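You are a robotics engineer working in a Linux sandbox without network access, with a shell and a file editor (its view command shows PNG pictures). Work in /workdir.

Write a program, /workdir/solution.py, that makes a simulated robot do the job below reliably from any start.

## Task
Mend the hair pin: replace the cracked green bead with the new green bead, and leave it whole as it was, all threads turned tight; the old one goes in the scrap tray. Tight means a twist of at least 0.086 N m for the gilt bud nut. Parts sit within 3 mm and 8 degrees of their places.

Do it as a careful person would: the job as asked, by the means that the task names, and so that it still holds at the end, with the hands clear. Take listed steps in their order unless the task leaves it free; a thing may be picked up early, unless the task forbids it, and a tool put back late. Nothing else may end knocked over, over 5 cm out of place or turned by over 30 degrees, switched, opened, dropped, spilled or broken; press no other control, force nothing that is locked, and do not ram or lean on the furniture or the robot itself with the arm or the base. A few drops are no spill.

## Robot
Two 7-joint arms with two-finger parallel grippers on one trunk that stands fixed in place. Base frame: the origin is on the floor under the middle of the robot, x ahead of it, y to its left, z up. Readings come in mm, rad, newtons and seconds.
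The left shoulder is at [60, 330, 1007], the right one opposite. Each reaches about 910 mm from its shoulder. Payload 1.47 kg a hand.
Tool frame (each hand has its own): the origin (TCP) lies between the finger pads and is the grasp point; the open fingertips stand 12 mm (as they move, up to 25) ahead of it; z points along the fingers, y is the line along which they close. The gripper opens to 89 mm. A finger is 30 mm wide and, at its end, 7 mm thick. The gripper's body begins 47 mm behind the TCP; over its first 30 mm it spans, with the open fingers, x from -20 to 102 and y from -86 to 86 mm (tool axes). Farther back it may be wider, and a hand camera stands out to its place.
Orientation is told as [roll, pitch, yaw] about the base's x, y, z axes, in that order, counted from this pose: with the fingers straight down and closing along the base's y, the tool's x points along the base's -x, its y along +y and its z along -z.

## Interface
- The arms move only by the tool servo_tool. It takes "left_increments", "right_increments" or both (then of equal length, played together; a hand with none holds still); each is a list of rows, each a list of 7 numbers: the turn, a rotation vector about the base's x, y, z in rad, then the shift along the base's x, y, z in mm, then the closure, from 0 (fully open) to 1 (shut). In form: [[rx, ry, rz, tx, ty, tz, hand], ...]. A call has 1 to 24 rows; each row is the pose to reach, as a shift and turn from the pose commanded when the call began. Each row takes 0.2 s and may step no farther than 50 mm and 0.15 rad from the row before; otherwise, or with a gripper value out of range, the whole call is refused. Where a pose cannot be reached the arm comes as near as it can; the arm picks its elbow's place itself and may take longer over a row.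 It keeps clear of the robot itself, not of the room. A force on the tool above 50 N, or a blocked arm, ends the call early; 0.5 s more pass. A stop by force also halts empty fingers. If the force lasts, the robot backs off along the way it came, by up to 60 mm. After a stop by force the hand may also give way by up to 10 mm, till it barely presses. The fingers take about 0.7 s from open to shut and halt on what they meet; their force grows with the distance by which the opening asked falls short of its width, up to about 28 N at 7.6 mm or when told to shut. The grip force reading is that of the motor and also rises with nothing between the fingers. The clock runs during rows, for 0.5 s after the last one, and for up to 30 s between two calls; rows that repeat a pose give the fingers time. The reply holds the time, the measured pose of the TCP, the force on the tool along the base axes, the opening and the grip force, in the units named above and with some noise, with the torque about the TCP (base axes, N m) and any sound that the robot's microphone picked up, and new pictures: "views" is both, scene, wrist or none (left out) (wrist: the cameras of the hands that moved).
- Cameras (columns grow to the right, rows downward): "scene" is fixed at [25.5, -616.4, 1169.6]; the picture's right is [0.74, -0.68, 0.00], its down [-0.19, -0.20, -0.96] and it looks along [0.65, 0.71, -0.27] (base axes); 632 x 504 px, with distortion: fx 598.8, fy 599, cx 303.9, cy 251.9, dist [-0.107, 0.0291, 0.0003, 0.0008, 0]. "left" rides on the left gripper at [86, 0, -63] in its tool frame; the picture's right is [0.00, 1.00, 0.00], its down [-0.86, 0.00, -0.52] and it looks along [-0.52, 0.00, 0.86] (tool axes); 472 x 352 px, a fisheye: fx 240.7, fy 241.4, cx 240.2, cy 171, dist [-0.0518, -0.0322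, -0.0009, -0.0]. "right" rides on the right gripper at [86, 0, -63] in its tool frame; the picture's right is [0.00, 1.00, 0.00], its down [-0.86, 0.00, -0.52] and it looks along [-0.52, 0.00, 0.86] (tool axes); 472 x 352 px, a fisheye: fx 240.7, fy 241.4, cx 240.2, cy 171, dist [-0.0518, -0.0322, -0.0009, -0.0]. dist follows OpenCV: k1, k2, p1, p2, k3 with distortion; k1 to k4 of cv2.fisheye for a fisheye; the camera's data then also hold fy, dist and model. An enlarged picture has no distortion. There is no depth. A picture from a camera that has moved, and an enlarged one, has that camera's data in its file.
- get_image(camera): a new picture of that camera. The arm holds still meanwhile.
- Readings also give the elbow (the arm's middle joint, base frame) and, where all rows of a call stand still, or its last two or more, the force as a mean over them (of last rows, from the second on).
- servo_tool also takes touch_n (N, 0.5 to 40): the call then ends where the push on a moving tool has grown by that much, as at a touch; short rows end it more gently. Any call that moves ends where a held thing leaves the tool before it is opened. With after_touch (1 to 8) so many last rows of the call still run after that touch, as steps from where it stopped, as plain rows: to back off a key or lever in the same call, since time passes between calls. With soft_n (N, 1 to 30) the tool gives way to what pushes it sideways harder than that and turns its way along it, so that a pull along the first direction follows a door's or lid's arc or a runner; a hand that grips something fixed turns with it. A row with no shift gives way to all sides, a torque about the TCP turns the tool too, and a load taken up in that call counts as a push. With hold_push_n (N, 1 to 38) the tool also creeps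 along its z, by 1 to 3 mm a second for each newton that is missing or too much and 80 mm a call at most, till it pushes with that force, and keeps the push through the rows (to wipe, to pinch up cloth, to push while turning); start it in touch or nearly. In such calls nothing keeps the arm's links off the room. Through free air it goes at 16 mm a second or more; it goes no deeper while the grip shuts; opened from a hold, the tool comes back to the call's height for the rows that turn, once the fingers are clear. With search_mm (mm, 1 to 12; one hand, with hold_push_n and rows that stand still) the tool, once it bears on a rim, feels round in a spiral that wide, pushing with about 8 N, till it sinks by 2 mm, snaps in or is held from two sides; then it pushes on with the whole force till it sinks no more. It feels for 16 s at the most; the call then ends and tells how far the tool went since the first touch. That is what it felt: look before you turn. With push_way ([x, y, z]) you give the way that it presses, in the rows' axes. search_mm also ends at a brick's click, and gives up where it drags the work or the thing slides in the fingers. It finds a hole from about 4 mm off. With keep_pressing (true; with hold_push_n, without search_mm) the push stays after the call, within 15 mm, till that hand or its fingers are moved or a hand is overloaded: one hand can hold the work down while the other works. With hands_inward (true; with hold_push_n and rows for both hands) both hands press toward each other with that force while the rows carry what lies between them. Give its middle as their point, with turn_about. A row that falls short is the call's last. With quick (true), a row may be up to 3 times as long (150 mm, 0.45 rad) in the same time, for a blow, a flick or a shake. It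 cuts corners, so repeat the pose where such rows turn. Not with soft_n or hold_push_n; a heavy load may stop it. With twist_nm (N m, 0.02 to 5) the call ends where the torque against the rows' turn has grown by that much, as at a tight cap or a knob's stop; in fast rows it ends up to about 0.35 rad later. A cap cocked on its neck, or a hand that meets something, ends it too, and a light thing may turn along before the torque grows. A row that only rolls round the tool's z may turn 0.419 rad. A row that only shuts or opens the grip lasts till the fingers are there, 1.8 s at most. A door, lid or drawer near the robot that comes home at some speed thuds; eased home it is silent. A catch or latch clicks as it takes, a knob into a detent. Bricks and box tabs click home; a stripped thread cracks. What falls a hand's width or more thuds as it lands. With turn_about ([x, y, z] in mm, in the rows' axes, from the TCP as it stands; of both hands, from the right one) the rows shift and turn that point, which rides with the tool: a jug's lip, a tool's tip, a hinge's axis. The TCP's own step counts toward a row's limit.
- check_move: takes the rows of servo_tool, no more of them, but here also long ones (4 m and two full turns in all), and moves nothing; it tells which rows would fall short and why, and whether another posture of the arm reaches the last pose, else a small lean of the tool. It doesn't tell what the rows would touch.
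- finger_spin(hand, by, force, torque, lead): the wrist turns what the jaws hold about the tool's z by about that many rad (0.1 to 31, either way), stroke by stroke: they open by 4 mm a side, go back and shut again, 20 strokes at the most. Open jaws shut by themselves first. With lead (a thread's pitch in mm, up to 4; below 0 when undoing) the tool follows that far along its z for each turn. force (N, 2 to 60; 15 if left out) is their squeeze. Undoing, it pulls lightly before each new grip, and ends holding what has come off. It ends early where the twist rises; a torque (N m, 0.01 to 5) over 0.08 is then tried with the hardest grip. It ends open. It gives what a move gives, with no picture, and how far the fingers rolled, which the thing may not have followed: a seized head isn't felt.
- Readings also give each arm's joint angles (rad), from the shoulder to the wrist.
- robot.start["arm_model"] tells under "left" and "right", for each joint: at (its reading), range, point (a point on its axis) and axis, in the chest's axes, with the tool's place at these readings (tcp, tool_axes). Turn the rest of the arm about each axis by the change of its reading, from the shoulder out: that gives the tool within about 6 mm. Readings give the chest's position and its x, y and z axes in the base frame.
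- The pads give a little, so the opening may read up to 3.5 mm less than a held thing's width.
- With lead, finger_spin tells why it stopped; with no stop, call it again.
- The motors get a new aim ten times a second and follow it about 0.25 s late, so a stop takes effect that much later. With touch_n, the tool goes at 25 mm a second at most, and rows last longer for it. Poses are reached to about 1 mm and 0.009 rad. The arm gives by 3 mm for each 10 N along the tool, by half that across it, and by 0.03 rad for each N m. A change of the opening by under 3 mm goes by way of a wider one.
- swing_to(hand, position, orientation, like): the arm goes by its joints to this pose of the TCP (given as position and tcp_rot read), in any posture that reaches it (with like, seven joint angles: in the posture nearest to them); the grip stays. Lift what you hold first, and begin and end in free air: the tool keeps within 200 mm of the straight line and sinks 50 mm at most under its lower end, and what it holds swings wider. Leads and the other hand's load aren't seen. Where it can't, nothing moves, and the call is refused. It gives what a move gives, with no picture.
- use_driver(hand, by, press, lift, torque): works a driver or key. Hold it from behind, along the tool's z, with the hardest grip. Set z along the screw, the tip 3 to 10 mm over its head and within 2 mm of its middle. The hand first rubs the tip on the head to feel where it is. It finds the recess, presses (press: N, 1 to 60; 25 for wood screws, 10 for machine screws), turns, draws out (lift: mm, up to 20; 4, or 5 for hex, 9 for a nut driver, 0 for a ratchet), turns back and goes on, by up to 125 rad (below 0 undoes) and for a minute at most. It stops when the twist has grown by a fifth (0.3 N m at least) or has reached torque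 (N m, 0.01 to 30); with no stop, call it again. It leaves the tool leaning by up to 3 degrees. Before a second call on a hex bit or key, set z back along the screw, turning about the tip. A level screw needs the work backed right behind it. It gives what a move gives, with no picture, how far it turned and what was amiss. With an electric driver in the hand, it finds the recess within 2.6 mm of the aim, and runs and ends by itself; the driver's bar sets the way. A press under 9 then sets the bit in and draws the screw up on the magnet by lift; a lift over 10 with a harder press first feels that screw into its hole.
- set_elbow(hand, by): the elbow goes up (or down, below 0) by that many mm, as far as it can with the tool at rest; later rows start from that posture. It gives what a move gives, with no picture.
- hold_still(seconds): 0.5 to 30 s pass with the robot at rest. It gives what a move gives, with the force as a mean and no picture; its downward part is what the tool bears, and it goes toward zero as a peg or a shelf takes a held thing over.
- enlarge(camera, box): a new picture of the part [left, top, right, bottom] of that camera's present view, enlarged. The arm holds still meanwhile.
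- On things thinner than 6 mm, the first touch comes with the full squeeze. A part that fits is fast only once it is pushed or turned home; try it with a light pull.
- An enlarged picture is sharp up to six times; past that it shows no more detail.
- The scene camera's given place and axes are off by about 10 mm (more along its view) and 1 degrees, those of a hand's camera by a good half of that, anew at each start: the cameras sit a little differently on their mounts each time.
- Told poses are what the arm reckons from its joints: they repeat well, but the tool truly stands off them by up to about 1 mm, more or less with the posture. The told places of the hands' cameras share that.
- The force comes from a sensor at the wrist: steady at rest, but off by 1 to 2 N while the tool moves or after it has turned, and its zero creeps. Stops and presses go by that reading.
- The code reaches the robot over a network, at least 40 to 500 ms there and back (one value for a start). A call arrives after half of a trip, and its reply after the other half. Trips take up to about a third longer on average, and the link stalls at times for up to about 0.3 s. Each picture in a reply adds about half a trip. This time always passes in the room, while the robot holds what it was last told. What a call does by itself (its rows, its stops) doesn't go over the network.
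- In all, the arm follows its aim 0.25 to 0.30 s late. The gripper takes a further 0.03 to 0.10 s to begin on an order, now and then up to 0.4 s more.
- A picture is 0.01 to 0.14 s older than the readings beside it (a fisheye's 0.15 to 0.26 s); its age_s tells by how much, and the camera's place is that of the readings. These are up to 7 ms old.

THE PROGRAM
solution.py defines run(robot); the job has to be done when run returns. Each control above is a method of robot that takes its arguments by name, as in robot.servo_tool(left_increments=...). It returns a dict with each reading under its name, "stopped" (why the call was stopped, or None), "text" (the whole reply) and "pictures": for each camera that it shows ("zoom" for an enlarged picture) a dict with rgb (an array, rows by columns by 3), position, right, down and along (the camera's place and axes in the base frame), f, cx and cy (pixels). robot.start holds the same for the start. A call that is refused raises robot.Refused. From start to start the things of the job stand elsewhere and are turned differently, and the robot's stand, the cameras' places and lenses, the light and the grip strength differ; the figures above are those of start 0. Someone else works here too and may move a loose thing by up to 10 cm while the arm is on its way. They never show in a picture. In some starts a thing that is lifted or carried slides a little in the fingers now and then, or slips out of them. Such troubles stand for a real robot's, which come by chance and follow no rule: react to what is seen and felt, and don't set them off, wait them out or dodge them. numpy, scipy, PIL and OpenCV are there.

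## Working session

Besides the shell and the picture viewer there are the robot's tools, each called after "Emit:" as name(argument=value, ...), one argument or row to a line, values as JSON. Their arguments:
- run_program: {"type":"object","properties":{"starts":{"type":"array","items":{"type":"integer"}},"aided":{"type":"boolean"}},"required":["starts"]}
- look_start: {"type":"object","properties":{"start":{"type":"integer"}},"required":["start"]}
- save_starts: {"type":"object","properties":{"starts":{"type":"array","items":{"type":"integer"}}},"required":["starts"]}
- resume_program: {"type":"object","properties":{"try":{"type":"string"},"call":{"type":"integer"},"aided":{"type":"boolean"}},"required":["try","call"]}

Start 0 reads:
time_s: 0.0
left_position: [377.1, 105.5, 1134.5]
left_tcp_rot: [0.0, -0.002, -0.002]
left_contact_force: [0.0, 0.0, 0.0]
left_torque: [0.0, 0.0, 0.0]
left_opening: 88.9
left_finger_force: 0.1
left_joint angles: [0.881, -0.288, -0.215, 1.848, -0.061, 1.573, -2.468]
left_elbow: [47.1, 363.1, 1303.1]
right_position: [342.4, -189.8, 1121.4]
right_tcp_rot: [0.0, -0.002, 0.0]
right_contact_force: [0.0, 0.0, 0.0]
right_torque: [0.0, 0.0, 0.0]
right_opening: 88.9
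right_finger_force: 0.0
right_joint angles: [1.119, -0.609, -0.436, 2.079, -0.246, 1.623, -2.402]
right_elbow: [24.1, -455.0, 1275.1]
chest position: [0.0, 0.1, 1007.0]
chest axes: [[1.0, -0.0004, 0.0], [0.0004, 1.0, 0.0], [0.0, 0.0, 1.0]]
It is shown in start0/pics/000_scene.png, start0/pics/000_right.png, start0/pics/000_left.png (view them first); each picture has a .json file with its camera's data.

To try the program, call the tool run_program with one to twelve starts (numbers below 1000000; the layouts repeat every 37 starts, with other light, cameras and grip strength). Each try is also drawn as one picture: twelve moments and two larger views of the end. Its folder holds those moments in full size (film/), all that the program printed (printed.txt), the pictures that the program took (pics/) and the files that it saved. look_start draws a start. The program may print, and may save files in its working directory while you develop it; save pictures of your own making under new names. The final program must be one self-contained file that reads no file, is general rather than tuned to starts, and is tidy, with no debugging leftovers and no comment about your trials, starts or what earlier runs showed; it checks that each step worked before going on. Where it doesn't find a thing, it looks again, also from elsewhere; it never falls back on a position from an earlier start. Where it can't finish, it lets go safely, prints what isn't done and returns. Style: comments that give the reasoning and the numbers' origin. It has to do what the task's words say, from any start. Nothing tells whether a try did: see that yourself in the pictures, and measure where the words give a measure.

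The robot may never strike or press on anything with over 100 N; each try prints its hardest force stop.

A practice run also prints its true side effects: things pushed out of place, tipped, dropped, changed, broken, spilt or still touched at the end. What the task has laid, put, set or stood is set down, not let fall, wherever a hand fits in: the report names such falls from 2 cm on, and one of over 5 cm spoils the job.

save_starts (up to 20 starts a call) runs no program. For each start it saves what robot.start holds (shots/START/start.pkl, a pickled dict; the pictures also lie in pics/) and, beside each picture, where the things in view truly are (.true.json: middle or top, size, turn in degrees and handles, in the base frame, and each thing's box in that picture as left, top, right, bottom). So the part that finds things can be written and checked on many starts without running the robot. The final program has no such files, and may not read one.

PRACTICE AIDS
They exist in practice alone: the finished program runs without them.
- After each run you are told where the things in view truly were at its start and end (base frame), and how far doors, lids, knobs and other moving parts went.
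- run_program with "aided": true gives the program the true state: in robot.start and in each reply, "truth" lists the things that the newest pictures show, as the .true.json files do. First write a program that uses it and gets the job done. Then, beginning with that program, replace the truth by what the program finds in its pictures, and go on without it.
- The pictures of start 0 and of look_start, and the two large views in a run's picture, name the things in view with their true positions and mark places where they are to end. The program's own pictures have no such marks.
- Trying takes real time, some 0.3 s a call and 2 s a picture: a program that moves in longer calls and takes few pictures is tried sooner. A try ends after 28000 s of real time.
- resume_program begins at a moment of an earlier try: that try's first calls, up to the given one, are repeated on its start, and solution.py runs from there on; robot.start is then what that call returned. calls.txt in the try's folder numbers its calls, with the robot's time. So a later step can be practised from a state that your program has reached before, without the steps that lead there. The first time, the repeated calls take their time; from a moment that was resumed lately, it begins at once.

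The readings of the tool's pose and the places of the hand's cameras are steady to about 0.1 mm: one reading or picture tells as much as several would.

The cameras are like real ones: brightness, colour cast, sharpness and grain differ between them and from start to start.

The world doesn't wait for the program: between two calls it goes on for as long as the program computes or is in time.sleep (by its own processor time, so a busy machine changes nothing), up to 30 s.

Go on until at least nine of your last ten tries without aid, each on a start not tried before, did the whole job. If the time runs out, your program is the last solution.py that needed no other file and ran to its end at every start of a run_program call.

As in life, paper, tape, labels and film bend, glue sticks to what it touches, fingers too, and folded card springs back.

```bash
cd /workdir; ls -laR . | head -50; cat start0/pics/*.json; nproc; python3 -c "import cv2,scipy,numpy;print(cv2.__version__,scipy.__version__,numpy.__version__)"
```

```text
.:
total 16
drwxr-xr-x  4 agent agent 4096 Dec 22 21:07 .
drwxr-xr-x 22 root  root  4096 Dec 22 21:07 ..
drwxr-xr-x  2 agent agent 4096 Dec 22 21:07 pics
drwxr-xr-x  3 agent agent 4096 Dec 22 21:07 start0

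./pics:
total 8
drwxr-xr-x 2 agent agent 4096 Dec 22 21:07 .
drwxr-xr-x 4 agent agent 4096 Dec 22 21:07 ..

./start0:
total 12
drwxr-xr-x 3 agent agent 4096 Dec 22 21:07 .
drwxr-xr-x 4 agent agent 4096 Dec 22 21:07 ..
drwxr-xr-x 2 agent agent 4096 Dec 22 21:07 pics

./start0/pics:
total 972
drwxr-xr-x 2 agent agent   4096 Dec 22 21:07 .
drwxr-xr-x 3 agent agent   4096 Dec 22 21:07 ..
-rw-r--r-- 1 agent agent    269 Jan  1  1970 000_left.json
-rw-r--r-- 1 agent agent 251977 Jan  1  1970 000_left.png
-rw-r--r-- 1 agent agent    270 Jan  1  1970 000_right.json
-rw-r--r-- 1 agent agent 217324 Jan  1  1970 000_right.png
-rw-r--r-- 1 agent agent    272 Jan  1  1970 000_scene.json
-rw-r--r-- 1 agent agent 496022 Jan  1  1970 000_scene.png
{"position": [291.6, 105.1, 1197.5], "right": [0.0005, 1.0, 0.0006], "down": [0.8552, -0.0007, 0.5182], "along": [0.5182, 0.0002, -0.8552], "f": 240.7, "cx": 240.2, "cy": 171.0, "fy": 241.4, "dist": [-0.0518, -0.0322, -0.0009, -0.0], "model": "fisheye", "age_s": 0.175}{"position": [256.1, -189.8, 1184.7], "right": [-0.0004, 1.0, 0.0009], "down": [0.8549, -0.0002, 0.5188], "along": [0.5188, 0.001, -0.8549], "f": 240.7, "cx": 240.2, "cy": 171.0, "fy": 241.4, "dist": [-0.0518, -0.0322, -0.0009, -0.0], "model": "fisheye", "age_s": 0.218}{"position": [25.5, -616.4, 1169.6], "right": [0.7362, -0.6767, 0.0], "down": [-0.1855, -0.2018, -0.9617], "along": [0.6508, 0.708, -0.2742], "f": 598.8, "cx": 303.9, "cy": 251.9, "fy": 599.0, "dist": [-0.107, 0.0291, 0.0003, 0.0008, 0], "model": "radial", "age_s": 0.055}2
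4.12.0 1.16.1 2.3.5
```

View /workdir/start0/pics/000_scene.png

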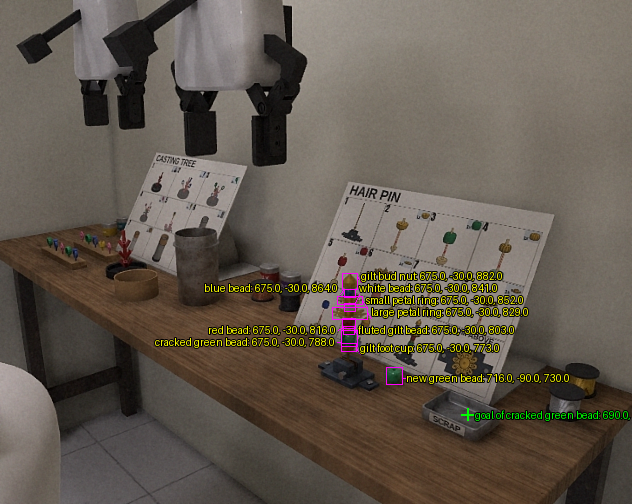

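View /workdir/start0/pics/000_right.png

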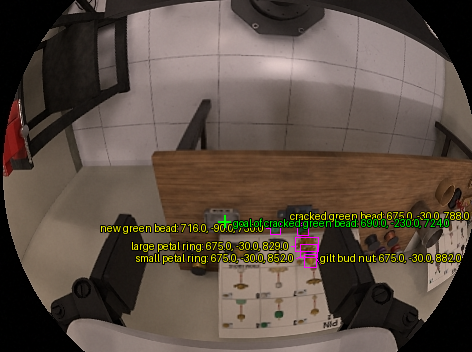

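View /workdir/start0/pics/000_left.png

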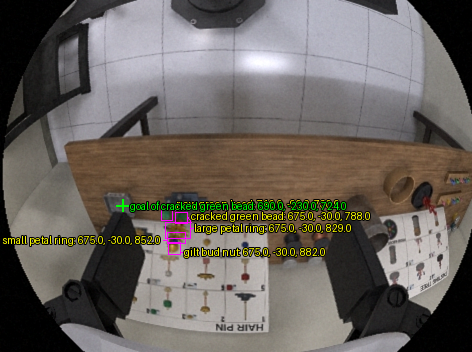

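Emit:
save_starts(
  starts=[0,1,2,3,4,5,6,7,8,9,10,11,12,13,14,15,16,17,18,19],
)

```text
shots/0: start.pkl, pics/000_scene.true.json, pics/000_right.true.json, pics/000_left.true.json
shots/1: start.pkl, pics/000_scene.true.json, pics/000_right.true.json, pics/000_left.true.json
shots/2: start.pkl, pics/000_scene.true.json, pics/000_right.true.json, pics/000_left.true.json
shots/3: start.pkl, pics/000_scene.true.json, pics/000_right.true.json, pics/000_left.true.json
shots/4: start.pkl, pics/000_scene.true.json, pics/000_right.true.json, pics/000_left.true.json
shots/5: start.pkl, pics/000_scene.true.json, pics/000_right.true.json, pics/000_left.true.json
shots/6: start.pkl, pics/000_scene.true.json, pics/000_right.true.json, pics/000_left.true.json
shots/7: start.pkl, pics/000_scene.true.json, pics/000_right.true.json, pics/000_left.true.json
shots/8: start.pkl, pics/000_scene.true.json, pics/000_right.true.json, pics/000_left.true.json
shots/9: start.pkl, pics/000_scene.true.json, pics/000_right.true.json, pics/000_left.true.json
shots/10: start.pkl, pics/000_scene.true.json, pics/000_right.true.json, pics/000_left.true.json
shots/11: start.pkl, pics/000_scene.true.json, pics/000_right.true.json, pics/000_left.true.json
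shots/12: start.pkl, pics/000_scene.true.json, pics/000_right.true.json, pics/000_left.true.json
shots/13: start.pkl, pics/000_scene.true.json, pics/000_right.true.json, pics/000_left.true.json
shots/14: start.pkl, pics/000_scene.true.json, pics/000_right.true.json, pics/000_left.true.json
shots/15: start.pkl, pics/000_scene.true.json, pics/000_right.true.json, pics/000_left.true.json
shots/16: start.pkl, pics/000_scene.true.json, pics/000_right.true.json, pics/000_left.true.json
shots/17: start.pkl, pics/000_scene.true.json, pics/000_right.true.json, pics/000_left.true.json
shots/18: start.pkl, pics/000_scene.true.json, pics/000_right.true.json, pics/000_left.true.json
shots/19: start.pkl, pics/000_scene.true.json, pics/000_right.true.json, pics/000_left.true.json
```

Emit:
save_starts(
  starts=[20,21,22,23,24,25,26,27,28,29,30,31,32,33,34,35,36],
)

```text
shots/20: start.pkl, pics/000_scene.true.json, pics/000_right.true.json, pics/000_left.true.json
shots/21: start.pkl, pics/000_scene.true.json, pics/000_right.true.json, pics/000_left.true.json
shots/22: start.pkl, pics/000_scene.true.json, pics/000_right.true.json, pics/000_left.true.json
shots/23: start.pkl, pics/000_scene.true.json, pics/000_right.true.json, pics/000_left.true.json
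shots/24: start.pkl, pics/000_scene.true.json, pics/000_right.true.json, pics/000_left.true.json
shots/25: start.pkl, pics/000_scene.true.json, pics/000_right.true.json, pics/000_left.true.json
shots/26: start.pkl, pics/000_scene.true.json, pics/000_right.true.json, pics/000_left.true.json
shots/27: start.pkl, pics/000_scene.true.json, pics/000_right.true.json, pics/000_left.true.json
shots/28: start.pkl, pics/000_scene.true.json, pics/000_right.true.json, pics/000_left.true.json
shots/29: start.pkl, pics/000_scene.true.json, pics/000_right.true.json, pics/000_left.true.json
shots/30: start.pkl, pics/000_scene.true.json, pics/000_right.true.json, pics/000_left.true.json
shots/31: start.pkl, pics/000_scene.true.json, pics/000_right.true.json, pics/000_left.true.json
shots/32: start.pkl, pics/000_scene.true.json, pics/000_right.true.json, pics/000_left.true.json
shots/33: start.pkl, pics/000_scene.true.json, pics/000_right.true.json, pics/000_left.true.json
shots/34: start.pkl, pics/000_scene.true.json, pics/000_right.true.json, pics/000_left.true.json
shots/35: start.pkl, pics/000_scene.true.json, pics/000_right.true.json, pics/000_left.true.json
shots/36: start.pkl, pics/000_scene.true.json, pics/000_right.true.json, pics/000_left.true.json
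```

```bash
cd /workdir; ls shots/0 shots/0/pics; cat shots/0/pics/000_scene.true.json; echo; python3 -c "
import pickle
s=pickle.load(open('shots/0/start.pkl','rb'))
for k,v in s.items():
    if k!='pictures': print(k,v)
for k,v in s['pictures'].items():
    print(k,{a:(b if a!='rgb' else b.shape) for a,b in v.items()})
"
```

```text
shots/0:
pics
start.pkl

shots/0/pics:
000_left.json
000_left.png
000_left.true.json
000_right.json
000_right.png
000_right.true.json
000_scene.json
000_scene.png
000_scene.true.json
{"time_s": 0.0, "things": [{"name": "gilt foot cup", "centre": [675.0, -30.0, 773.0], "size": [23.0, 23.0, 10.0], "yaw": -90.0, "tilt": 0, "foot_top_z": [768.0, 778.0], "box": [341, 343, 356, 351]}, {"name": "new green bead", "centre": [716.0, -90.0, 730.0], "size": [26.0, 26.0, 20.0], "yaw": -180.0, "tilt": 0, "foot_top_z": [720.0, 740.0], "box": [386, 367, 402, 384]}, {"name": "fluted gilt bead", "centre": [675.0, -30.0, 803.0], "size": [18.0, 18.0, 10.0], "yaw": -90.0, "tilt": 0, "foot_top_z": [798.0, 808.0], "box": [343, 326, 354, 334]}, {"name": "red bead", "centre": [675.0, -30.0, 816.0], "size": [21.0, 21.0, 16.0], "yaw": -90.0, "tilt": 0, "foot_top_z": [808.0, 824.0], "box": [342, 318, 355, 328]}, {"name": "large petal ring", "centre": [675.0, -30.0, 829.0], "size": [55.0, 52.0, 11.0], "yaw": -90.0, "tilt": 0, "foot_top_z": [824.0, 835.0], "box": [332, 307, 367, 319]}, {"name": "white bead", "centre": [675.0, -30.0, 841.0], "size": [17.0, 17.0, 12.0], "yaw": -90.0, "tilt": 0, "foot_top_z": [835.0, 847.0], "box": [344, 303, 355, 311]}, {"name": "small petal ring", "centre": [675.0, -30.0, 852.0], "size": [39.0, 39.0, 11.0], "yaw": -90.0, "tilt": 0, "foot_top_z": [847.0, 858.0], "box": [337, 296, 362, 304]}, {"name": "blue bead", "centre": [675.0, -30.0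, 864.0], "size": [16.0, 16.0, 12.0], "yaw": -90.0, "tilt": 0, "foot_top_z": [858.0, 870.0], "box": [344, 289, 355, 297]}, {"name": "gilt bud nut", "centre": [675.0, -30.0, 882.0], "size": [22.0, 22.0, 25.0], "yaw": -90.0, "tilt": 0, "foot_top_z": [870.0, 895.0], "box": [342, 273, 357, 289]}, {"name": "cracked green bead", "centre": [675.0, -30.0, 788.0], "size": [26.0, 26.0, 20.0], "yaw": -90.0, "tilt": 0, "foot_top_z": [778.0, 798.0], "box": [341, 330, 357, 346]}, {"name": "pin scrap", "top": [690.0, -230.0, 724.0], "size": [84.0, 64.0], "yaw": -90.0}]}
stopped None
text time_s: 0.0
left_position: [377.1, 105.5, 1134.5]
left_tcp_rot: [0.0, -0.002, -0.002]
left_contact_force: [0.0, 0.0, 0.0]
left_torque: [0.0, 0.0, 0.0]
left_opening: 88.9
left_finger_force: 0.1
left_joint angles: [0.881, -0.288, -0.215, 1.848, -0.061, 1.573, -2.468]
left_elbow: [47.1, 363.1, 1303.1]
right_position: [342.4, -189.8, 1121.4]
right_tcp_rot: [0.0, -0.002, 0.0]
right_contact_force: [0.0, 0.0, 0.0]
right_torque: [0.0, 0.0, 0.0]
right_opening: 88.9
right_finger_force: 0.0
right_joint angles: [1.119, -0.609, -0.436, 2.079, -0.246, 1.623, -2.402]
right_elbow: [24.1, -455.0, 1275.1]
chest position: [0.0, 0.1, 1007.0]
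chest axes: [[1.0, -0.0004, 0.0], [0.0004, 1.0, 0.0], [0.0, 0.0, 1.0]]
time_s 0.0
left_position [377.1, 105.5, 1134.5]
left_tcp_rot [0.0, -0.002, -0.002]
left_contact_force [0.0, 0.0, 0.0]
left_torque [0.0, 0.0, 0.0]
left_opening 88.9
left_finger_force 0.1
left_joint angles [0.881, -0.288, -0.215, 1.848, -0.061, 1.573, -2.468]
left_elbow [47.1, 363.1, 1303.1]
right_position [342.4, -189.8, 1121.4]
right_tcp_rot [0.0, -0.002, 0.0]
right_contact_force [0.0, 0.0, 0.0]
right_torque [0.0, 0.0, 0.0]
right_opening 88.9
right_finger_force 0.0
right_joint angles [1.119, -0.609, -0.436, 2.079, -0.246, 1.623, -2.402]
right_elbow [24.1, -455.0, 1275.1]
chest position [0.0, 0.1, 1007.0]
chest axes [[1.0, -0.0004, 0.0], [0.0004, 1.0, 0.0], [0.0, 0.0, 1.0]]
arm_model {'left': {'at': [0.88122, -0.28746, -0.21485, 1.84848, -0.06091, 1.57324, -2.46737], 'range': [[-3.05433, 3.05433], [-2.02458, 2.05949], [-3.05433, 3.05433], [-0.05236, 3.15905], [-3.05433, 3.05433], [-1.65806, 3.10669], [-3.05433, 3.05433]], 'point': [[60.0, 330.0, 0.0], [60.0, 330.0, 0.0], [7.2, 394.1, 281.0], [47.1, 363.3, 295.5], [317.3, 153.2, 374.1], [317.3, 153.2, 374.1], [376.7, 105.7, 277.2]], 'axis': [[0.0, 0.0, -1.0], [0.7715, 0.6362, 0.0], [0.1804, -0.2187, -0.959], [0.6236, 0.7794, -0.0605], [-0.7809, 0.6246, -0.0035], [0.6246, 0.7809, 0.0005], [-0.0011, 0.0002, 1.0]], 'slides': [False, False, False, False, False, False, False], 'tcp': [376.9, 105.6, 127.4], 'tool_axes': [[-1.0, 0.0005, -0.0011], [0.0005, 1.0, -0.0002], [0.0011, -0.0002, -1.0]]}, 'right': {'at': [1.11858, -0.60825, -0.43563, 2.07886, -0.24522, 1.62298, -2.40157], 'range': [[-3.05433, 3.05433], [-2.02458, 2.05949], [-3.05433, 3.05433], [-0.05236, 3.15905], [-3.05433, 3.05433], [-1.65806, 3.10669], [-3.05433, 3.05433]], 'point': [[60.0, -330.0,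 0.0], [60.0, -330.0, 0.0], [-13.2, -480.6, 240.4], [23.8, -455.2, 267.6], [286.0, -241.0, 361.0], [286.0, -241.0, 361.0], [342.3, -189.8, 264.1]], 'axis': [[0.0, 0.0, 1.0], [-0.8994, 0.437, 0.0], [-0.2497, -0.514, 0.8206], [-0.664, 0.7077, 0.2412], [0.7372, 0.6735, 0.0534], [-0.6744, 0.7383, -0.0013], [0.0018, -0.0001, -1.0]], 'slides': [False, False, False, False, False, False, False], 'tcp': [342.5, -189.8, 114.3], 'tool_axes': [[-1.0, -0.0002, -0.0018], [-0.0002, 1.0, -0.0001], [0.0018, -0.0001, -1.0]]}}
scene {'position': array([  25.5, -616.4, 1169.6]), 'right': array([ 0.7362, -0.6767,  0.    ]), 'down': array([-0.1855, -0.2018, -0.9617]), 'along': array([ 0.6508,  0.708 , -0.2742]), 'f': 598.8, 'cx': 303.9, 'cy': 251.9, 'fy': 599.0, 'dist': array([-0.107 ,  0.0291,  0.0003,  0.0008,  0.    ]), 'model': 'radial', 'age_s': 0.055, 'rgb': (504, 632, 3)}
right {'position': array([ 256.1, -189.8, 1184.7]), 'right': array([-4.e-04,  1.e+00,  9.e-04]), 'down': array([ 8.549e-01, -2.000e-04,  5.188e-01]), 'along': array([ 0.5188,  0.001 , -0.8549]), 'f': 240.7, 'cx': 240.2, 'cy': 171.0, 'fy': 241.4, 'dist': array([-0.0518, -0.0322, -0.0009, -0.    ]), 'model': 'fisheye', 'age_s': 0.218, 'rgb': (352, 472, 3)}
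left {'position': array([ 291.6,  105.1, 1197.5]), 'right': array([5.e-04, 1.e+00, 6.e-04]), 'down': array([ 8.552e-01, -7.000e-04,  5.182e-01]), 'along': array([ 5.182e-01,  2.000e-04, -8.552e-01]), 'f': 240.7, 'cx': 240.2, 'cy': 171.0, 'fy': 241.4, 'dist': array([-0.0518, -0.0322, -0.0009, -0.    ]), 'model': 'fisheye', 'age_s': 0.175, 'rgb': (352, 472, 3)}
```

```bash
cd /workdir; cat > tr.py <<'E'
import json,glob,pickle
def truth(s):
    d={}
    for c in ['scene','left','right']:
        for t in json.load(open(f'shots/{s}/pics/000_{c}.true.json'))['things']:
            d.setdefault(t['name'],t)
    return d
def start(s): return pickle.load(open(f'shots/{s}/start.pkl','rb'))
E
python3 -c "
from tr import *
for s in range(37):
    d=truth(s); st=start(s)
    print(s, 'L',st['left_position'],'R',st['right_position'],'cam',st['pictures']['scene']['position'],st['chest position'])
    pin=[t for t in d.values() if 'centre' in t and t['name']!='new green bead']
    pin.sort(key=lambda t:t['centre'][2])
    print('   pin',pin[0]['centre'],pin[0]['yaw'],'new',d.get('new green bead',{}).get('centre'),d.get('new green bead',{}).get('size'),'scrap',d.get('pin scrap'))
    print('   ',[(t['name'],t['size'][0],t['size'][2]) for t in pin])
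"
python3 -c "
from PIL import Image
import glob
for k in range(0,36,6):
    W=Image.new('RGB',(632*3,504*2))
    for i in range(6):
        W.paste(Image.open(f'/workdir/shots/{k+i}/pics/000_scene.png'),(632*(i%3),504*(i//3)))
    W.save(f'/workdir/pics/m{k}.png')
"
```

```text
0 L [377.1, 105.5, 1134.5] R [342.4, -189.8, 1121.4] cam [  25.5 -616.4 1169.6] [0.0, 0.1, 1007.0]
   pin [675.0, -30.0, 773.0] -90.0 new [716.0, -90.0, 730.0] [26.0, 26.0, 20.0] scrap {'name': 'pin scrap', 'top': [690.0, -230.0, 724.0], 'size': [84.0, 64.0], 'yaw': -90.0}
    [('gilt foot cup', 23.0, 10.0), ('cracked green bead', 26.0, 20.0), ('fluted gilt bead', 18.0, 10.0), ('red bead', 21.0, 16.0), ('large petal ring', 55.0, 11.0), ('white bead', 17.0, 12.0), ('small petal ring', 39.0, 11.0), ('blue bead', 16.0, 12.0), ('gilt bud nut', 22.0, 25.0)]
1 L [364.5, 284.6, 1116.7] R [382.7, -82.9, 1165.0] cam [ 181.3 -521.9 1138.5] [0.1, -0.1, 1007.0]
   pin [675.0, 120.0, 773.0] -90.0 new [618.0, 386.0, 730.0] [26.0, 26.0, 20.0] scrap {'name': 'pin scrap', 'top': [579.0, 109.0, 724.0], 'size': [84.0, 64.0], 'yaw': 95.0}
    [('gilt foot cup', 23.0, 10.0), ('cracked green bead', 26.0, 20.0), ('fluted gilt bead', 18.0, 10.0), ('red bead', 21.0, 16.0), ('large petal ring', 55.0, 11.0), ('white bead', 17.0, 12.0), ('small petal ring', 39.0, 11.0), ('blue bead', 16.0, 12.0), ('gilt bud nut', 22.0, 25.0)]
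2 L [373.3, 119.6, 1073.9] R [369.2, -131.0, 1148.5] cam [ 223.3  631.4 1202.4] [-0.0, -0.1, 1007.1]
   pin [675.0, 20.0, 773.0] -90.0 new [566.0, 121.0, 730.0] [26.0, 26.0, 20.0] scrap {'name': 'pin scrap', 'top': [690.0, -180.0, 724.0], 'size': [84.0, 64.0], 'yaw': -90.0}
    [('gilt foot cup', 23.0, 10.0), ('cracked green bead', 26.0, 20.0), ('fluted gilt bead', 18.0, 10.0), ('red bead', 21.0, 16.0), ('large petal ring', 55.0, 11.0), ('white bead', 17.0, 12.0), ('small petal ring', 39.0, 11.0), ('blue bead', 16.0, 12.0), ('gilt bud nut', 22.0, 25.0)]
3 L [374.0, 115.9, 1138.7] R [355.1, -164.9, 1151.9] cam [ 390.2  691.1 1194.1] [-0.1, 0.1, 1007.0]
   pin [675.0, 20.0, 773.0] -90.0 new [669.0, -70.0, 730.0] [26.0, 26.0, 20.0] scrap {'name': 'pin scrap', 'top': [690.0, -180.0, 724.0], 'size': [84.0, 64.0], 'yaw': -90.0}
    [('gilt foot cup', 23.0, 10.0), ('cracked green bead', 26.0, 20.0), ('fluted gilt bead', 18.0, 10.0), ('red bead', 21.0, 16.0), ('large petal ring', 55.0, 11.0), ('white bead', 17.0, 12.0), ('small petal ring', 39.0, 11.0), ('blue bead', 16.0, 12.0), ('gilt bud nut', 22.0, 25.0)]
4 L [429.7, 172.5, 1078.7] R [365.5, -140.8, 1091.5] cam [ 304.1  680.7 1185.2] [-0.0, 0.0, 1007.1]
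   pin [675.0, 20.0, 773.0] -90.0 new [677.0, 187.0, 730.0] [26.0, 26.0, 20.0] scrap {'name': 'pin scrap', 'top': [690.0, -180.0, 724.0], 'size': [84.0, 64.0], 'yaw': -90.0}
    [('gilt foot cup', 23.0, 10.0), ('cracked green bead', 26.0, 20.0), ('fluted gilt bead', 18.0, 10.0), ('red bead', 21.0, 16.0), ('large petal ring', 55.0, 11.0), ('white bead', 17.0, 12.0), ('small petal ring', 39.0, 11.0), ('blue bead', 16.0, 12.0), ('gilt bud nut', 22.0, 25.0)]
5 L [375.0, 113.1, 1115.6] R [341.0, -193.0, 1168.2] cam [ 278.3  663.  1227.5] [0.1, -0.1, 1006.9]
   pin [675.0, 20.0, 773.0] -90.0 new [691.0, -86.0, 730.0] [26.0, 26.0, 20.0] scrap {'name': 'pin scrap', 'top': [690.0, -180.0, 724.0], 'size': [84.0, 64.0], 'yaw': -90.0}
    [('gilt foot cup', 23.0, 10.0), ('cracked green bead', 26.0, 20.0), ('fluted gilt bead', 18.0, 10.0), ('red bead', 21.0, 16.0), ('large petal ring', 55.0, 11.0), ('white bead', 17.0, 12.0), ('small petal ring', 39.0, 11.0), ('blue bead', 16.0, 12.0), ('gilt bud nut', 22.0, 25.0)]
6 L [384.4, 75.0, 1176.9] R [334.0, -204.7, 1148.9] cam [ -10.3 -630.9 1103.3] [-0.1, 0.2, 1007.0]
   pin [675.0, -80.0, 773.0] -90.0 new [582.0, 86.0, 730.0] [26.0, 26.0, 20.0] scrap {'name': 'pin scrap', 'top': [690.0, -280.0, 724.0], 'size': [84.0, 64.0], 'yaw': -90.0}
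    [('gilt foot cup', 23.0, 10.0), ('cracked green bead', 26.0, 20.0), ('fluted gilt bead', 18.0, 10.0), ('red bead', 21.0, 16.0), ('large petal ring', 55.0, 11.0), ('white bead', 17.0, 12.0), ('small petal ring', 39.0, 11.0), ('blue bead', 16.0, 12.0), ('gilt bud nut', 22.0, 25.0)]
7 L [373.5, 118.1, 1172.6] R [405.9, -222.1, 1073.8] cam [ 223.9  600.7 1205.3] [0.2, 0.0, 1007.0]
   pin [675.0, 20.0, 773.0] -90.0 new [577.0, 39.0, 730.0] [26.0, 26.0, 20.0] scrap {'name': 'pin scrap', 'top': [690.0, -180.0, 724.0], 'size': [84.0, 64.0], 'yaw': -90.0}
    [('gilt foot cup', 23.0, 10.0), ('cracked green bead', 26.0, 20.0), ('fluted gilt bead', 18.0, 10.0), ('red bead', 21.0, 16.0), ('large petal ring', 55.0, 11.0), ('white bead', 17.0, 12.0), ('small petal ring', 39.0, 11.0), ('blue bead', 16.0, 12.0), ('gilt bud nut', 22.0, 25.0)]
8 L [355.4, 166.0, 1133.3] R [369.4, -130.0, 1128.9] cam [ -14.2  584.7 1095.5] [-0.0, -0.2, 1007.1]
   pin [675.0, 120.0, 773.0] -90.0 new [600.0, 151.0, 730.0] [26.0, 26.0, 20.0] scrap {'name': 'pin scrap', 'top': [690.0, -80.0, 724.0], 'size': [84.0, 64.0], 'yaw': -90.0}
    [('gilt foot cup', 23.0, 10.0), ('cracked green bead', 26.0, 20.0), ('fluted gilt bead', 18.0, 10.0), ('red bead', 21.0, 16.0), ('large petal ring', 55.0, 11.0), ('white bead', 17.0, 12.0), ('small petal ring', 39.0, 11.0), ('blue bead', 16.0, 12.0), ('gilt bud nut', 22.0, 25.0)]
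9 L [376.1, 108.6, 1155.9] R [345.4, -184.9, 1115.9] cam [  83.2 -597.9 1106.1] [0.1, 0.1, 1007.2]
   pin [675.0, 20.0, 773.0] -90.0 new [674.0, 319.0, 730.0] [26.0, 26.0, 20.0] scrap {'name': 'pin scrap', 'top': [690.0, -180.0, 724.0], 'size': [84.0, 64.0], 'yaw': -90.0}
    [('gilt foot cup', 23.0, 10.0), ('cracked green bead', 26.0, 20.0), ('fluted gilt bead', 18.0, 10.0), ('red bead', 21.0, 16.0), ('large petal ring', 55.0, 11.0), ('white bead', 17.0, 12.0), ('small petal ring', 39.0, 11.0), ('blue bead', 16.0, 12.0), ('gilt bud nut', 22.0, 25.0)]
10 L [370.3, 127.9, 1092.6] R [351.2, -173.1, 1165.0] cam [  27.8 -631.2 1120.5] [0.0, 0.0, 1007.1]
   pin [675.0, -80.0, 773.0] -90.0 new [620.0, 71.0, 730.0] [26.0, 26.0, 20.0] scrap {'name': 'pin scrap', 'top': [578.0, -35.0, 724.0], 'size': [84.0, 64.0], 'yaw': -91.0}
    [('gilt foot cup', 23.0, 10.0), ('cracked green bead', 26.0, 20.0), ('fluted gilt bead', 18.0, 10.0), ('red bead', 21.0, 16.0), ('large petal ring', 55.0, 11.0), ('white bead', 17.0, 12.0), ('small petal ring', 39.0, 11.0), ('blue bead', 16.0, 12.0), ('gilt bud nut', 22.0, 25.0)]
11 L [368.2, 132.9, 1179.0] R [353.5, -169.4, 1099.0] cam [ 286.2  661.4 1229.6] [0.1, 0.1, 1007.1]
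   pin [675.0, 20.0, 773.0] -90.0 new [609.0, -51.0, 730.0] [26.0, 26.0, 20.0] scrap {'name': 'pin scrap', 'top': [568.0, 52.0, 724.0], 'size': [84.0, 64.0], 'yaw': -91.0}
    [('gilt foot cup', 23.0, 10.0), ('cracked green bead', 26.0, 20.0), ('fluted gilt bead', 18.0, 10.0), ('red bead', 21.0, 16.0), ('large petal ring', 55.0, 11.0), ('white bead', 17.0, 12.0), ('small petal ring', 39.0, 11.0), ('blue bead', 16.0, 12.0), ('gilt bud nut', 22.0, 25.0)]
12 L [349.6, 176.7, 1101.9] R [405.6, -222.5, 1098.6] cam [ 104.3  563.  1210.7] [-0.1, 0.0, 1007.0]
   pin [675.0, 20.0, 773.0] -90.0 new [645.0, 121.0, 730.0] [26.0, 26.0, 20.0] scrap {'name': 'pin scrap', 'top': [690.0, -180.0, 724.0], 'size': [84.0, 64.0], 'yaw': -90.0}
    [('gilt foot cup', 23.0, 10.0), ('cracked green bead', 26.0, 20.0), ('fluted gilt bead', 18.0, 10.0), ('red bead', 21.0, 16.0), ('large petal ring', 55.0, 11.0), ('white bead', 17.0, 12.0), ('small petal ring', 39.0, 11.0), ('blue bead', 16.0, 12.0), ('gilt bud nut', 22.0, 25.0)]
13 L [368.1, 133.3, 1074.5] R [369.2, -130.8, 1079.8] cam [ 373.8  778.6 1122. ] [0.1, 0.0, 1007.0]
   pin [675.0, 70.0, 773.0] -90.0 new [591.0, 250.0, 730.0] [26.0, 26.0, 20.0] scrap {'name': 'pin scrap', 'top': [690.0, -130.0, 724.0], 'size': [84.0, 64.0], 'yaw': -90.0}
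    [('gilt foot cup', 23.0, 10.0), ('cracked green bead', 26.0, 20.0), ('fluted gilt bead', 18.0, 10.0), ('red bead', 21.0, 16.0), ('large petal ring', 55.0, 11.0), ('white bead', 17.0, 12.0), ('small petal ring', 39.0, 11.0), ('blue bead', 16.0, 12.0), ('gilt bud nut', 22.0, 25.0)]
14 L [371.3, 122.5, 1091.3] R [359.5, -155.2, 1172.4] cam [ 282.4  690.5 1208.7] [-0.1, -0.0, 1007.0]
   pin [675.0, 20.0, 773.0] -90.0 new [554.0, 74.0, 730.0] [26.0, 26.0, 20.0] scrap {'name': 'pin scrap', 'top': [607.0, -53.0, 724.0], 'size': [84.0, 64.0], 'yaw': -91.0}
    [('gilt foot cup', 23.0, 10.0), ('cracked green bead', 26.0, 20.0), ('fluted gilt bead', 18.0, 10.0), ('red bead', 21.0, 16.0), ('large petal ring', 55.0, 11.0), ('white bead', 17.0, 12.0), ('small petal ring', 39.0, 11.0), ('blue bead', 16.0, 12.0), ('gilt bud nut', 22.0, 25.0)]
15 L [362.8, 147.7, 1111.8] R [367.5, -136.4, 1101.7] cam [ 327.1  661.8 1184.7] [-0.1, 0.2, 1006.9]
   pin [675.0, 20.0, 773.0] -90.0 new [574.0, 142.0, 730.0] [26.0, 26.0, 20.0] scrap {'name': 'pin scrap', 'top': [690.0, -180.0, 724.0], 'size': [84.0, 64.0], 'yaw': -90.0}
    [('gilt foot cup', 23.0, 10.0), ('cracked green bead', 26.0, 20.0), ('fluted gilt bead', 18.0, 10.0), ('red bead', 21.0, 16.0), ('large petal ring', 55.0, 11.0), ('white bead', 17.0, 12.0), ('small petal ring', 39.0, 11.0), ('blue bead', 16.0, 12.0), ('gilt bud nut', 22.0, 25.0)]
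16 L [352.0, 172.0, 1171.5] R [349.4, -176.6, 1102.4] cam [ 317.   676.6 1226.1] [-0.1, -0.2, 1007.1]
   pin [675.0, 20.0, 773.0] -90.0 new [583.0, 130.0, 730.0] [26.0, 26.0, 20.0] scrap {'name': 'pin scrap', 'top': [690.0, -180.0, 724.0], 'size': [84.0, 64.0], 'yaw': -90.0}
    [('gilt foot cup', 23.0, 10.0), ('cracked green bead', 26.0, 20.0), ('fluted gilt bead', 18.0, 10.0), ('red bead', 21.0, 16.0), ('large petal ring', 55.0, 11.0), ('white bead', 17.0, 12.0), ('small petal ring', 39.0, 11.0), ('blue bead', 16.0, 12.0), ('gilt bud nut', 22.0, 25.0)]
17 L [390.8, 27.4, 1070.4] R [303.7, -247.6, 1175.7] cam [ 399.1 -889.1 1096.8] [-0.0, 0.1, 1006.9]
   pin [641.0, -74.0, 730.0] 56.0 new [560.0, 66.0, 730.0] [26.0, 26.0, 20.0] scrap {'name': 'pin scrap', 'top': [641.0, -74.0, 724.0], 'size': [84.0, 64.0], 'yaw': 56.0}
    [('scrap tray', 90.0, 20.0), ('gilt foot cup', 23.0, 10.0), ('cracked green bead', 26.0, 20.0), ('fluted gilt bead', 18.0, 10.0), ('red bead', 21.0, 16.0), ('large petal ring', 55.0, 11.0), ('white bead', 17.0, 12.0), ('small petal ring', 39.0, 11.0), ('blue bead', 16.0, 12.0), ('gilt bud nut', 22.0, 25.0)]
18 L [336.6, 200.5, 1146.1] R [366.5, -138.7, 1081.3] cam [ 140.6 -596.4 1080.8] [0.0, 0.1, 1006.9]
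   pin [675.0, 70.0, 773.0] -90.0 new [591.0, 338.0, 730.0] [26.0, 26.0, 20.0] scrap {'name': 'pin scrap', 'top': [690.0, -130.0, 724.0], 'size': [84.0, 64.0], 'yaw': -90.0}
    [('gilt foot cup', 23.0, 10.0), ('cracked green bead', 26.0, 20.0), ('fluted gilt bead', 18.0, 10.0), ('red bead', 21.0, 16.0), ('large petal ring', 55.0, 11.0), ('white bead', 17.0, 12.0), ('small petal ring', 39.0, 11.0), ('blue bead', 16.0, 12.0), ('gilt bud nut', 22.0, 25.0)]
19 L [360.8, 151.6, 1162.7] R [369.5, -128.8, 1087.8] cam [ 113.9  582.8 1150.6] [-0.0, -0.1, 1007.1]
   pin [675.0, 20.0, 773.0] -90.0 new [619.0, 91.0, 730.0] [26.0, 26.0, 20.0] scrap {'name': 'pin scrap', 'top': [690.0, -180.0, 724.0], 'size': [84.0, 64.0], 'yaw': -90.0}
    [('gilt foot cup', 23.0, 10.0), ('cracked green bead', 26.0, 20.0), ('fluted gilt bead', 18.0, 10.0), ('red bead', 21.0, 16.0), ('large petal ring', 55.0, 11.0), ('white bead', 17.0, 12.0), ('small petal ring', 39.0, 11.0), ('blue bead', 16.0, 12.0), ('gilt bud nut', 22.0, 25.0)]
20 L [363.7, 144.9, 1122.3] R [344.8, -185.4, 1167.4] cam [ 148.4  588.4 1203.4] [-0.0, -0.1, 1007.1]
   pin [675.0, -80.0, 773.0] -90.0 new [664.0, 20.0, 730.0] [26.0, 26.0, 20.0] scrap {'name': 'pin scrap', 'top': [574.0, -67.0, 724.0], 'size': [84.0, 64.0], 'yaw': 5.0}
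    [('gilt foot cup', 23.0, 10.0), ('cracked green bead', 26.0, 20.0), ('fluted gilt bead', 18.0, 10.0), ('red bead', 21.0, 16.0), ('large petal ring', 55.0, 11.0), ('white bead', 17.0, 12.0), ('small petal ring', 39.0, 11.0), ('blue bead', 16.0, 12.0), ('gilt bud nut', 22.0, 25.0)]
21 L [369.3, 130.2, 1085.9] R [347.2, -182.3, 1146.4] cam [ 273.6  648.7 1223.2] [0.0, -0.1, 1007.0]
   pin [675.0, 20.0, 773.0] -90.0 new [644.0, 123.0, 730.0] [26.0, 26.0, 20.0] scrap {'name': 'pin scrap', 'top': [690.0, -180.0, 724.0], 'size': [84.0, 64.0], 'yaw': -90.0}
    [('gilt foot cup', 23.0, 10.0), ('cracked green bead', 26.0, 20.0), ('fluted gilt bead', 18.0, 10.0), ('red bead', 21.0, 16.0), ('large petal ring', 55.0, 11.0), ('white bead', 17.0, 12.0), ('small petal ring', 39.0, 11.0), ('blue bead', 16.0, 12.0), ('gilt bud nut', 22.0, 25.0)]
22 L [368.2, 133.3, 1089.2] R [361.5, -149.6, 1088.1] cam [ 202.5  656.5 1215.5] [-0.0, 0.1, 1007.0]
   pin [675.0, 20.0, 773.0] -90.0 new [677.0, 223.0, 730.0] [26.0, 26.0, 20.0] scrap {'name': 'pin scrap', 'top': [690.0, -180.0, 724.0], 'size': [84.0, 64.0], 'yaw': -90.0}
    [('gilt foot cup', 23.0, 10.0), ('cracked green bead', 26.0, 20.0), ('fluted gilt bead', 18.0, 10.0), ('red bead', 21.0, 16.0), ('large petal ring', 55.0, 11.0), ('white bead', 17.0, 12.0), ('small petal ring', 39.0, 11.0), ('blue bead', 16.0, 12.0), ('gilt bud nut', 22.0, 25.0)]
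23 L [364.2, 144.2, 1106.3] R [333.0, -205.2, 1170.2] cam [ 198.  -690.2 1224.2] [-0.1, -0.1, 1006.9]
   pin [675.0, -80.0, 773.0] -90.0 new [567.0, 80.0, 730.0] [26.0, 26.0, 20.0] scrap {'name': 'pin scrap', 'top': [570.0, -53.0, 724.0], 'size': [84.0, 64.0], 'yaw': 106.0}
    [('gilt foot cup', 23.0, 10.0), ('cracked green bead', 26.0, 20.0), ('fluted gilt bead', 18.0, 10.0), ('red bead', 21.0, 16.0), ('large petal ring', 55.0, 11.0), ('white bead', 17.0, 12.0), ('small petal ring', 39.0, 11.0), ('blue bead', 16.0, 12.0), ('gilt bud nut', 22.0, 25.0)]
24 L [377.6, 102.5, 1091.5] R [316.1, -231.2, 1177.0] cam [ 144.1  568.8 1095.5] [-0.2, -0.0, 1007.0]
   pin [675.0, -80.0, 773.0] -90.0 new [619.0, 105.0, 730.0] [26.0, 26.0, 20.0] scrap {'name': 'pin scrap', 'top': [690.0, -280.0, 724.0], 'size': [84.0, 64.0], 'yaw': -90.0}
    [('gilt foot cup', 23.0, 10.0), ('cracked green bead', 26.0, 20.0), ('fluted gilt bead', 18.0, 10.0), ('red bead', 21.0, 16.0), ('large petal ring', 55.0, 11.0), ('white bead', 17.0, 12.0), ('small petal ring', 39.0, 11.0), ('blue bead', 16.0, 12.0), ('gilt bud nut', 22.0, 25.0)]
25 L [378.1, 100.6, 1151.1] R [338.8, -195.0, 1178.6] cam [ 162.7 -790.7 1073.4] [-0.1, 0.0, 1007.0]
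   pin [675.0, -80.0, 773.0] -90.0 new [621.0, -65.0, 730.0] [26.0, 26.0, 20.0] scrap {'name': 'pin scrap', 'top': [690.0, -280.0, 724.0], 'size': [84.0, 64.0], 'yaw': -90.0}
    [('gilt foot cup', 23.0, 10.0), ('cracked green bead', 26.0, 20.0), ('fluted gilt bead', 18.0, 10.0), ('red bead', 21.0, 16.0), ('large petal ring', 55.0, 11.0), ('white bead', 17.0, 12.0), ('small petal ring', 39.0, 11.0), ('blue bead', 16.0, 12.0), ('gilt bud nut', 22.0, 25.0)]
26 L [389.4, 250.2, 1078.2] R [382.5, -84.5, 1111.3] cam [ 250.3  769.8 1132.4] [-0.0, -0.1, 1007.2]
   pin [675.0, 120.0, 773.0] -90.0 new [559.0, 158.0, 730.0] [26.0, 26.0, 20.0] scrap {'name': 'pin scrap', 'top': [612.0, 53.0, 724.0], 'size': [84.0, 64.0], 'yaw': -81.0}
    [('gilt foot cup', 23.0, 10.0), ('cracked green bead', 26.0, 20.0), ('fluted gilt bead', 18.0, 10.0), ('red bead', 21.0, 16.0), ('large petal ring', 55.0, 11.0), ('white bead', 17.0, 12.0), ('small petal ring', 39.0, 11.0), ('blue bead', 16.0, 12.0), ('gilt bud nut', 22.0, 25.0)]
27 L [384.5, 75.7, 1136.2] R [345.0, -185.3, 1126.5] cam [ 321.7 -750.8 1117.1] [-0.0, 0.0, 1006.9]
   pin [675.0, -80.0, 773.0] -90.0 new [613.0, 68.0, 730.0] [26.0, 26.0, 20.0] scrap {'name': 'pin scrap', 'top': [593.0, -84.0, 724.0], 'size': [84.0, 64.0], 'yaw': -122.0}
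    [('gilt foot cup', 23.0, 10.0), ('cracked green bead', 26.0, 20.0), ('fluted gilt bead', 18.0, 10.0), ('red bead', 21.0, 16.0), ('large petal ring', 55.0, 11.0), ('white bead', 17.0, 12.0), ('small petal ring', 39.0, 11.0), ('blue bead', 16.0, 12.0), ('gilt bud nut', 22.0, 25.0)]
28 L [386.6, 254.9, 1163.6] R [380.0, -94.9, 1074.4] cam [ 378.4  794.2 1138.2] [-0.1, 0.1, 1006.9]
   pin [675.0, 120.0, 773.0] -90.0 new [622.0, 225.0, 730.0] [26.0, 26.0, 20.0] scrap {'name': 'pin scrap', 'top': [646.0, 25.0, 724.0], 'size': [84.0, 64.0], 'yaw': 164.0}
    [('gilt foot cup', 23.0, 10.0), ('cracked green bead', 26.0, 20.0), ('fluted gilt bead', 18.0, 10.0), ('red bead', 21.0, 16.0), ('large petal ring', 55.0, 11.0), ('white bead', 17.0, 12.0), ('small petal ring', 39.0, 11.0), ('blue bead', 16.0, 12.0), ('gilt bud nut', 22.0, 25.0)]
29 L [362.7, 148.8, 1104.9] R [373.2, -117.3, 1108.1] cam [ 375.6  711.7 1132.4] [-0.0, 0.1, 1007.1]
   pin [675.0, 20.0, 773.0] -90.0 new [593.0, 134.0, 730.0] [26.0, 26.0, 20.0] scrap {'name': 'pin scrap', 'top': [591.0, -11.0, 724.0], 'size': [84.0, 64.0], 'yaw': -87.0}
    [('gilt foot cup', 23.0, 10.0), ('cracked green bead', 26.0, 20.0), ('fluted gilt bead', 18.0, 10.0), ('red bead', 21.0, 16.0), ('large petal ring', 55.0, 11.0), ('white bead', 17.0, 12.0), ('small petal ring', 39.0, 11.0), ('blue bead', 16.0, 12.0), ('gilt bud nut', 22.0, 25.0)]
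30 L [366.0, 139.3, 1115.5] R [358.6, -156.5, 1161.5] cam [ 126.3 -973.5 1381.1] [0.0, 0.1, 1006.8]
   pin [675.0, 20.0, 773.0] -90.0 new [576.0, 80.0, 730.0] [26.0, 26.0, 20.0] scrap {'name': 'pin scrap', 'top': [690.0, -180.0, 724.0], 'size': [84.0, 64.0], 'yaw': -90.0}
    [('gilt foot cup', 23.0, 10.0), ('cracked green bead', 26.0, 20.0), ('fluted gilt bead', 18.0, 10.0), ('red bead', 21.0, 16.0), ('large petal ring', 55.0, 11.0), ('white bead', 17.0, 12.0), ('small petal ring', 39.0, 11.0), ('blue bead', 16.0, 12.0), ('gilt bud nut', 22.0, 25.0)]
31 L [373.0, 119.1, 1083.4] R [435.7, -249.8, 1095.0] cam [ 189.3  608.9 1165.6] [0.0, 0.1, 1006.9]
   pin [675.0, 20.0, 773.0] -90.0 new [696.0, -61.0, 730.0] [26.0, 26.0, 20.0] scrap {'name': 'pin scrap', 'top': [690.0, -180.0, 724.0], 'size': [84.0, 64.0], 'yaw': -90.0}Traceback (most recent call last):
  File "<string>", line 9, in <module>
    print('   ',[(t['name'],t['size'][0],t['size'][2]) for t in pin])
                            ~^^^^^^^^
KeyError: 'size'
```

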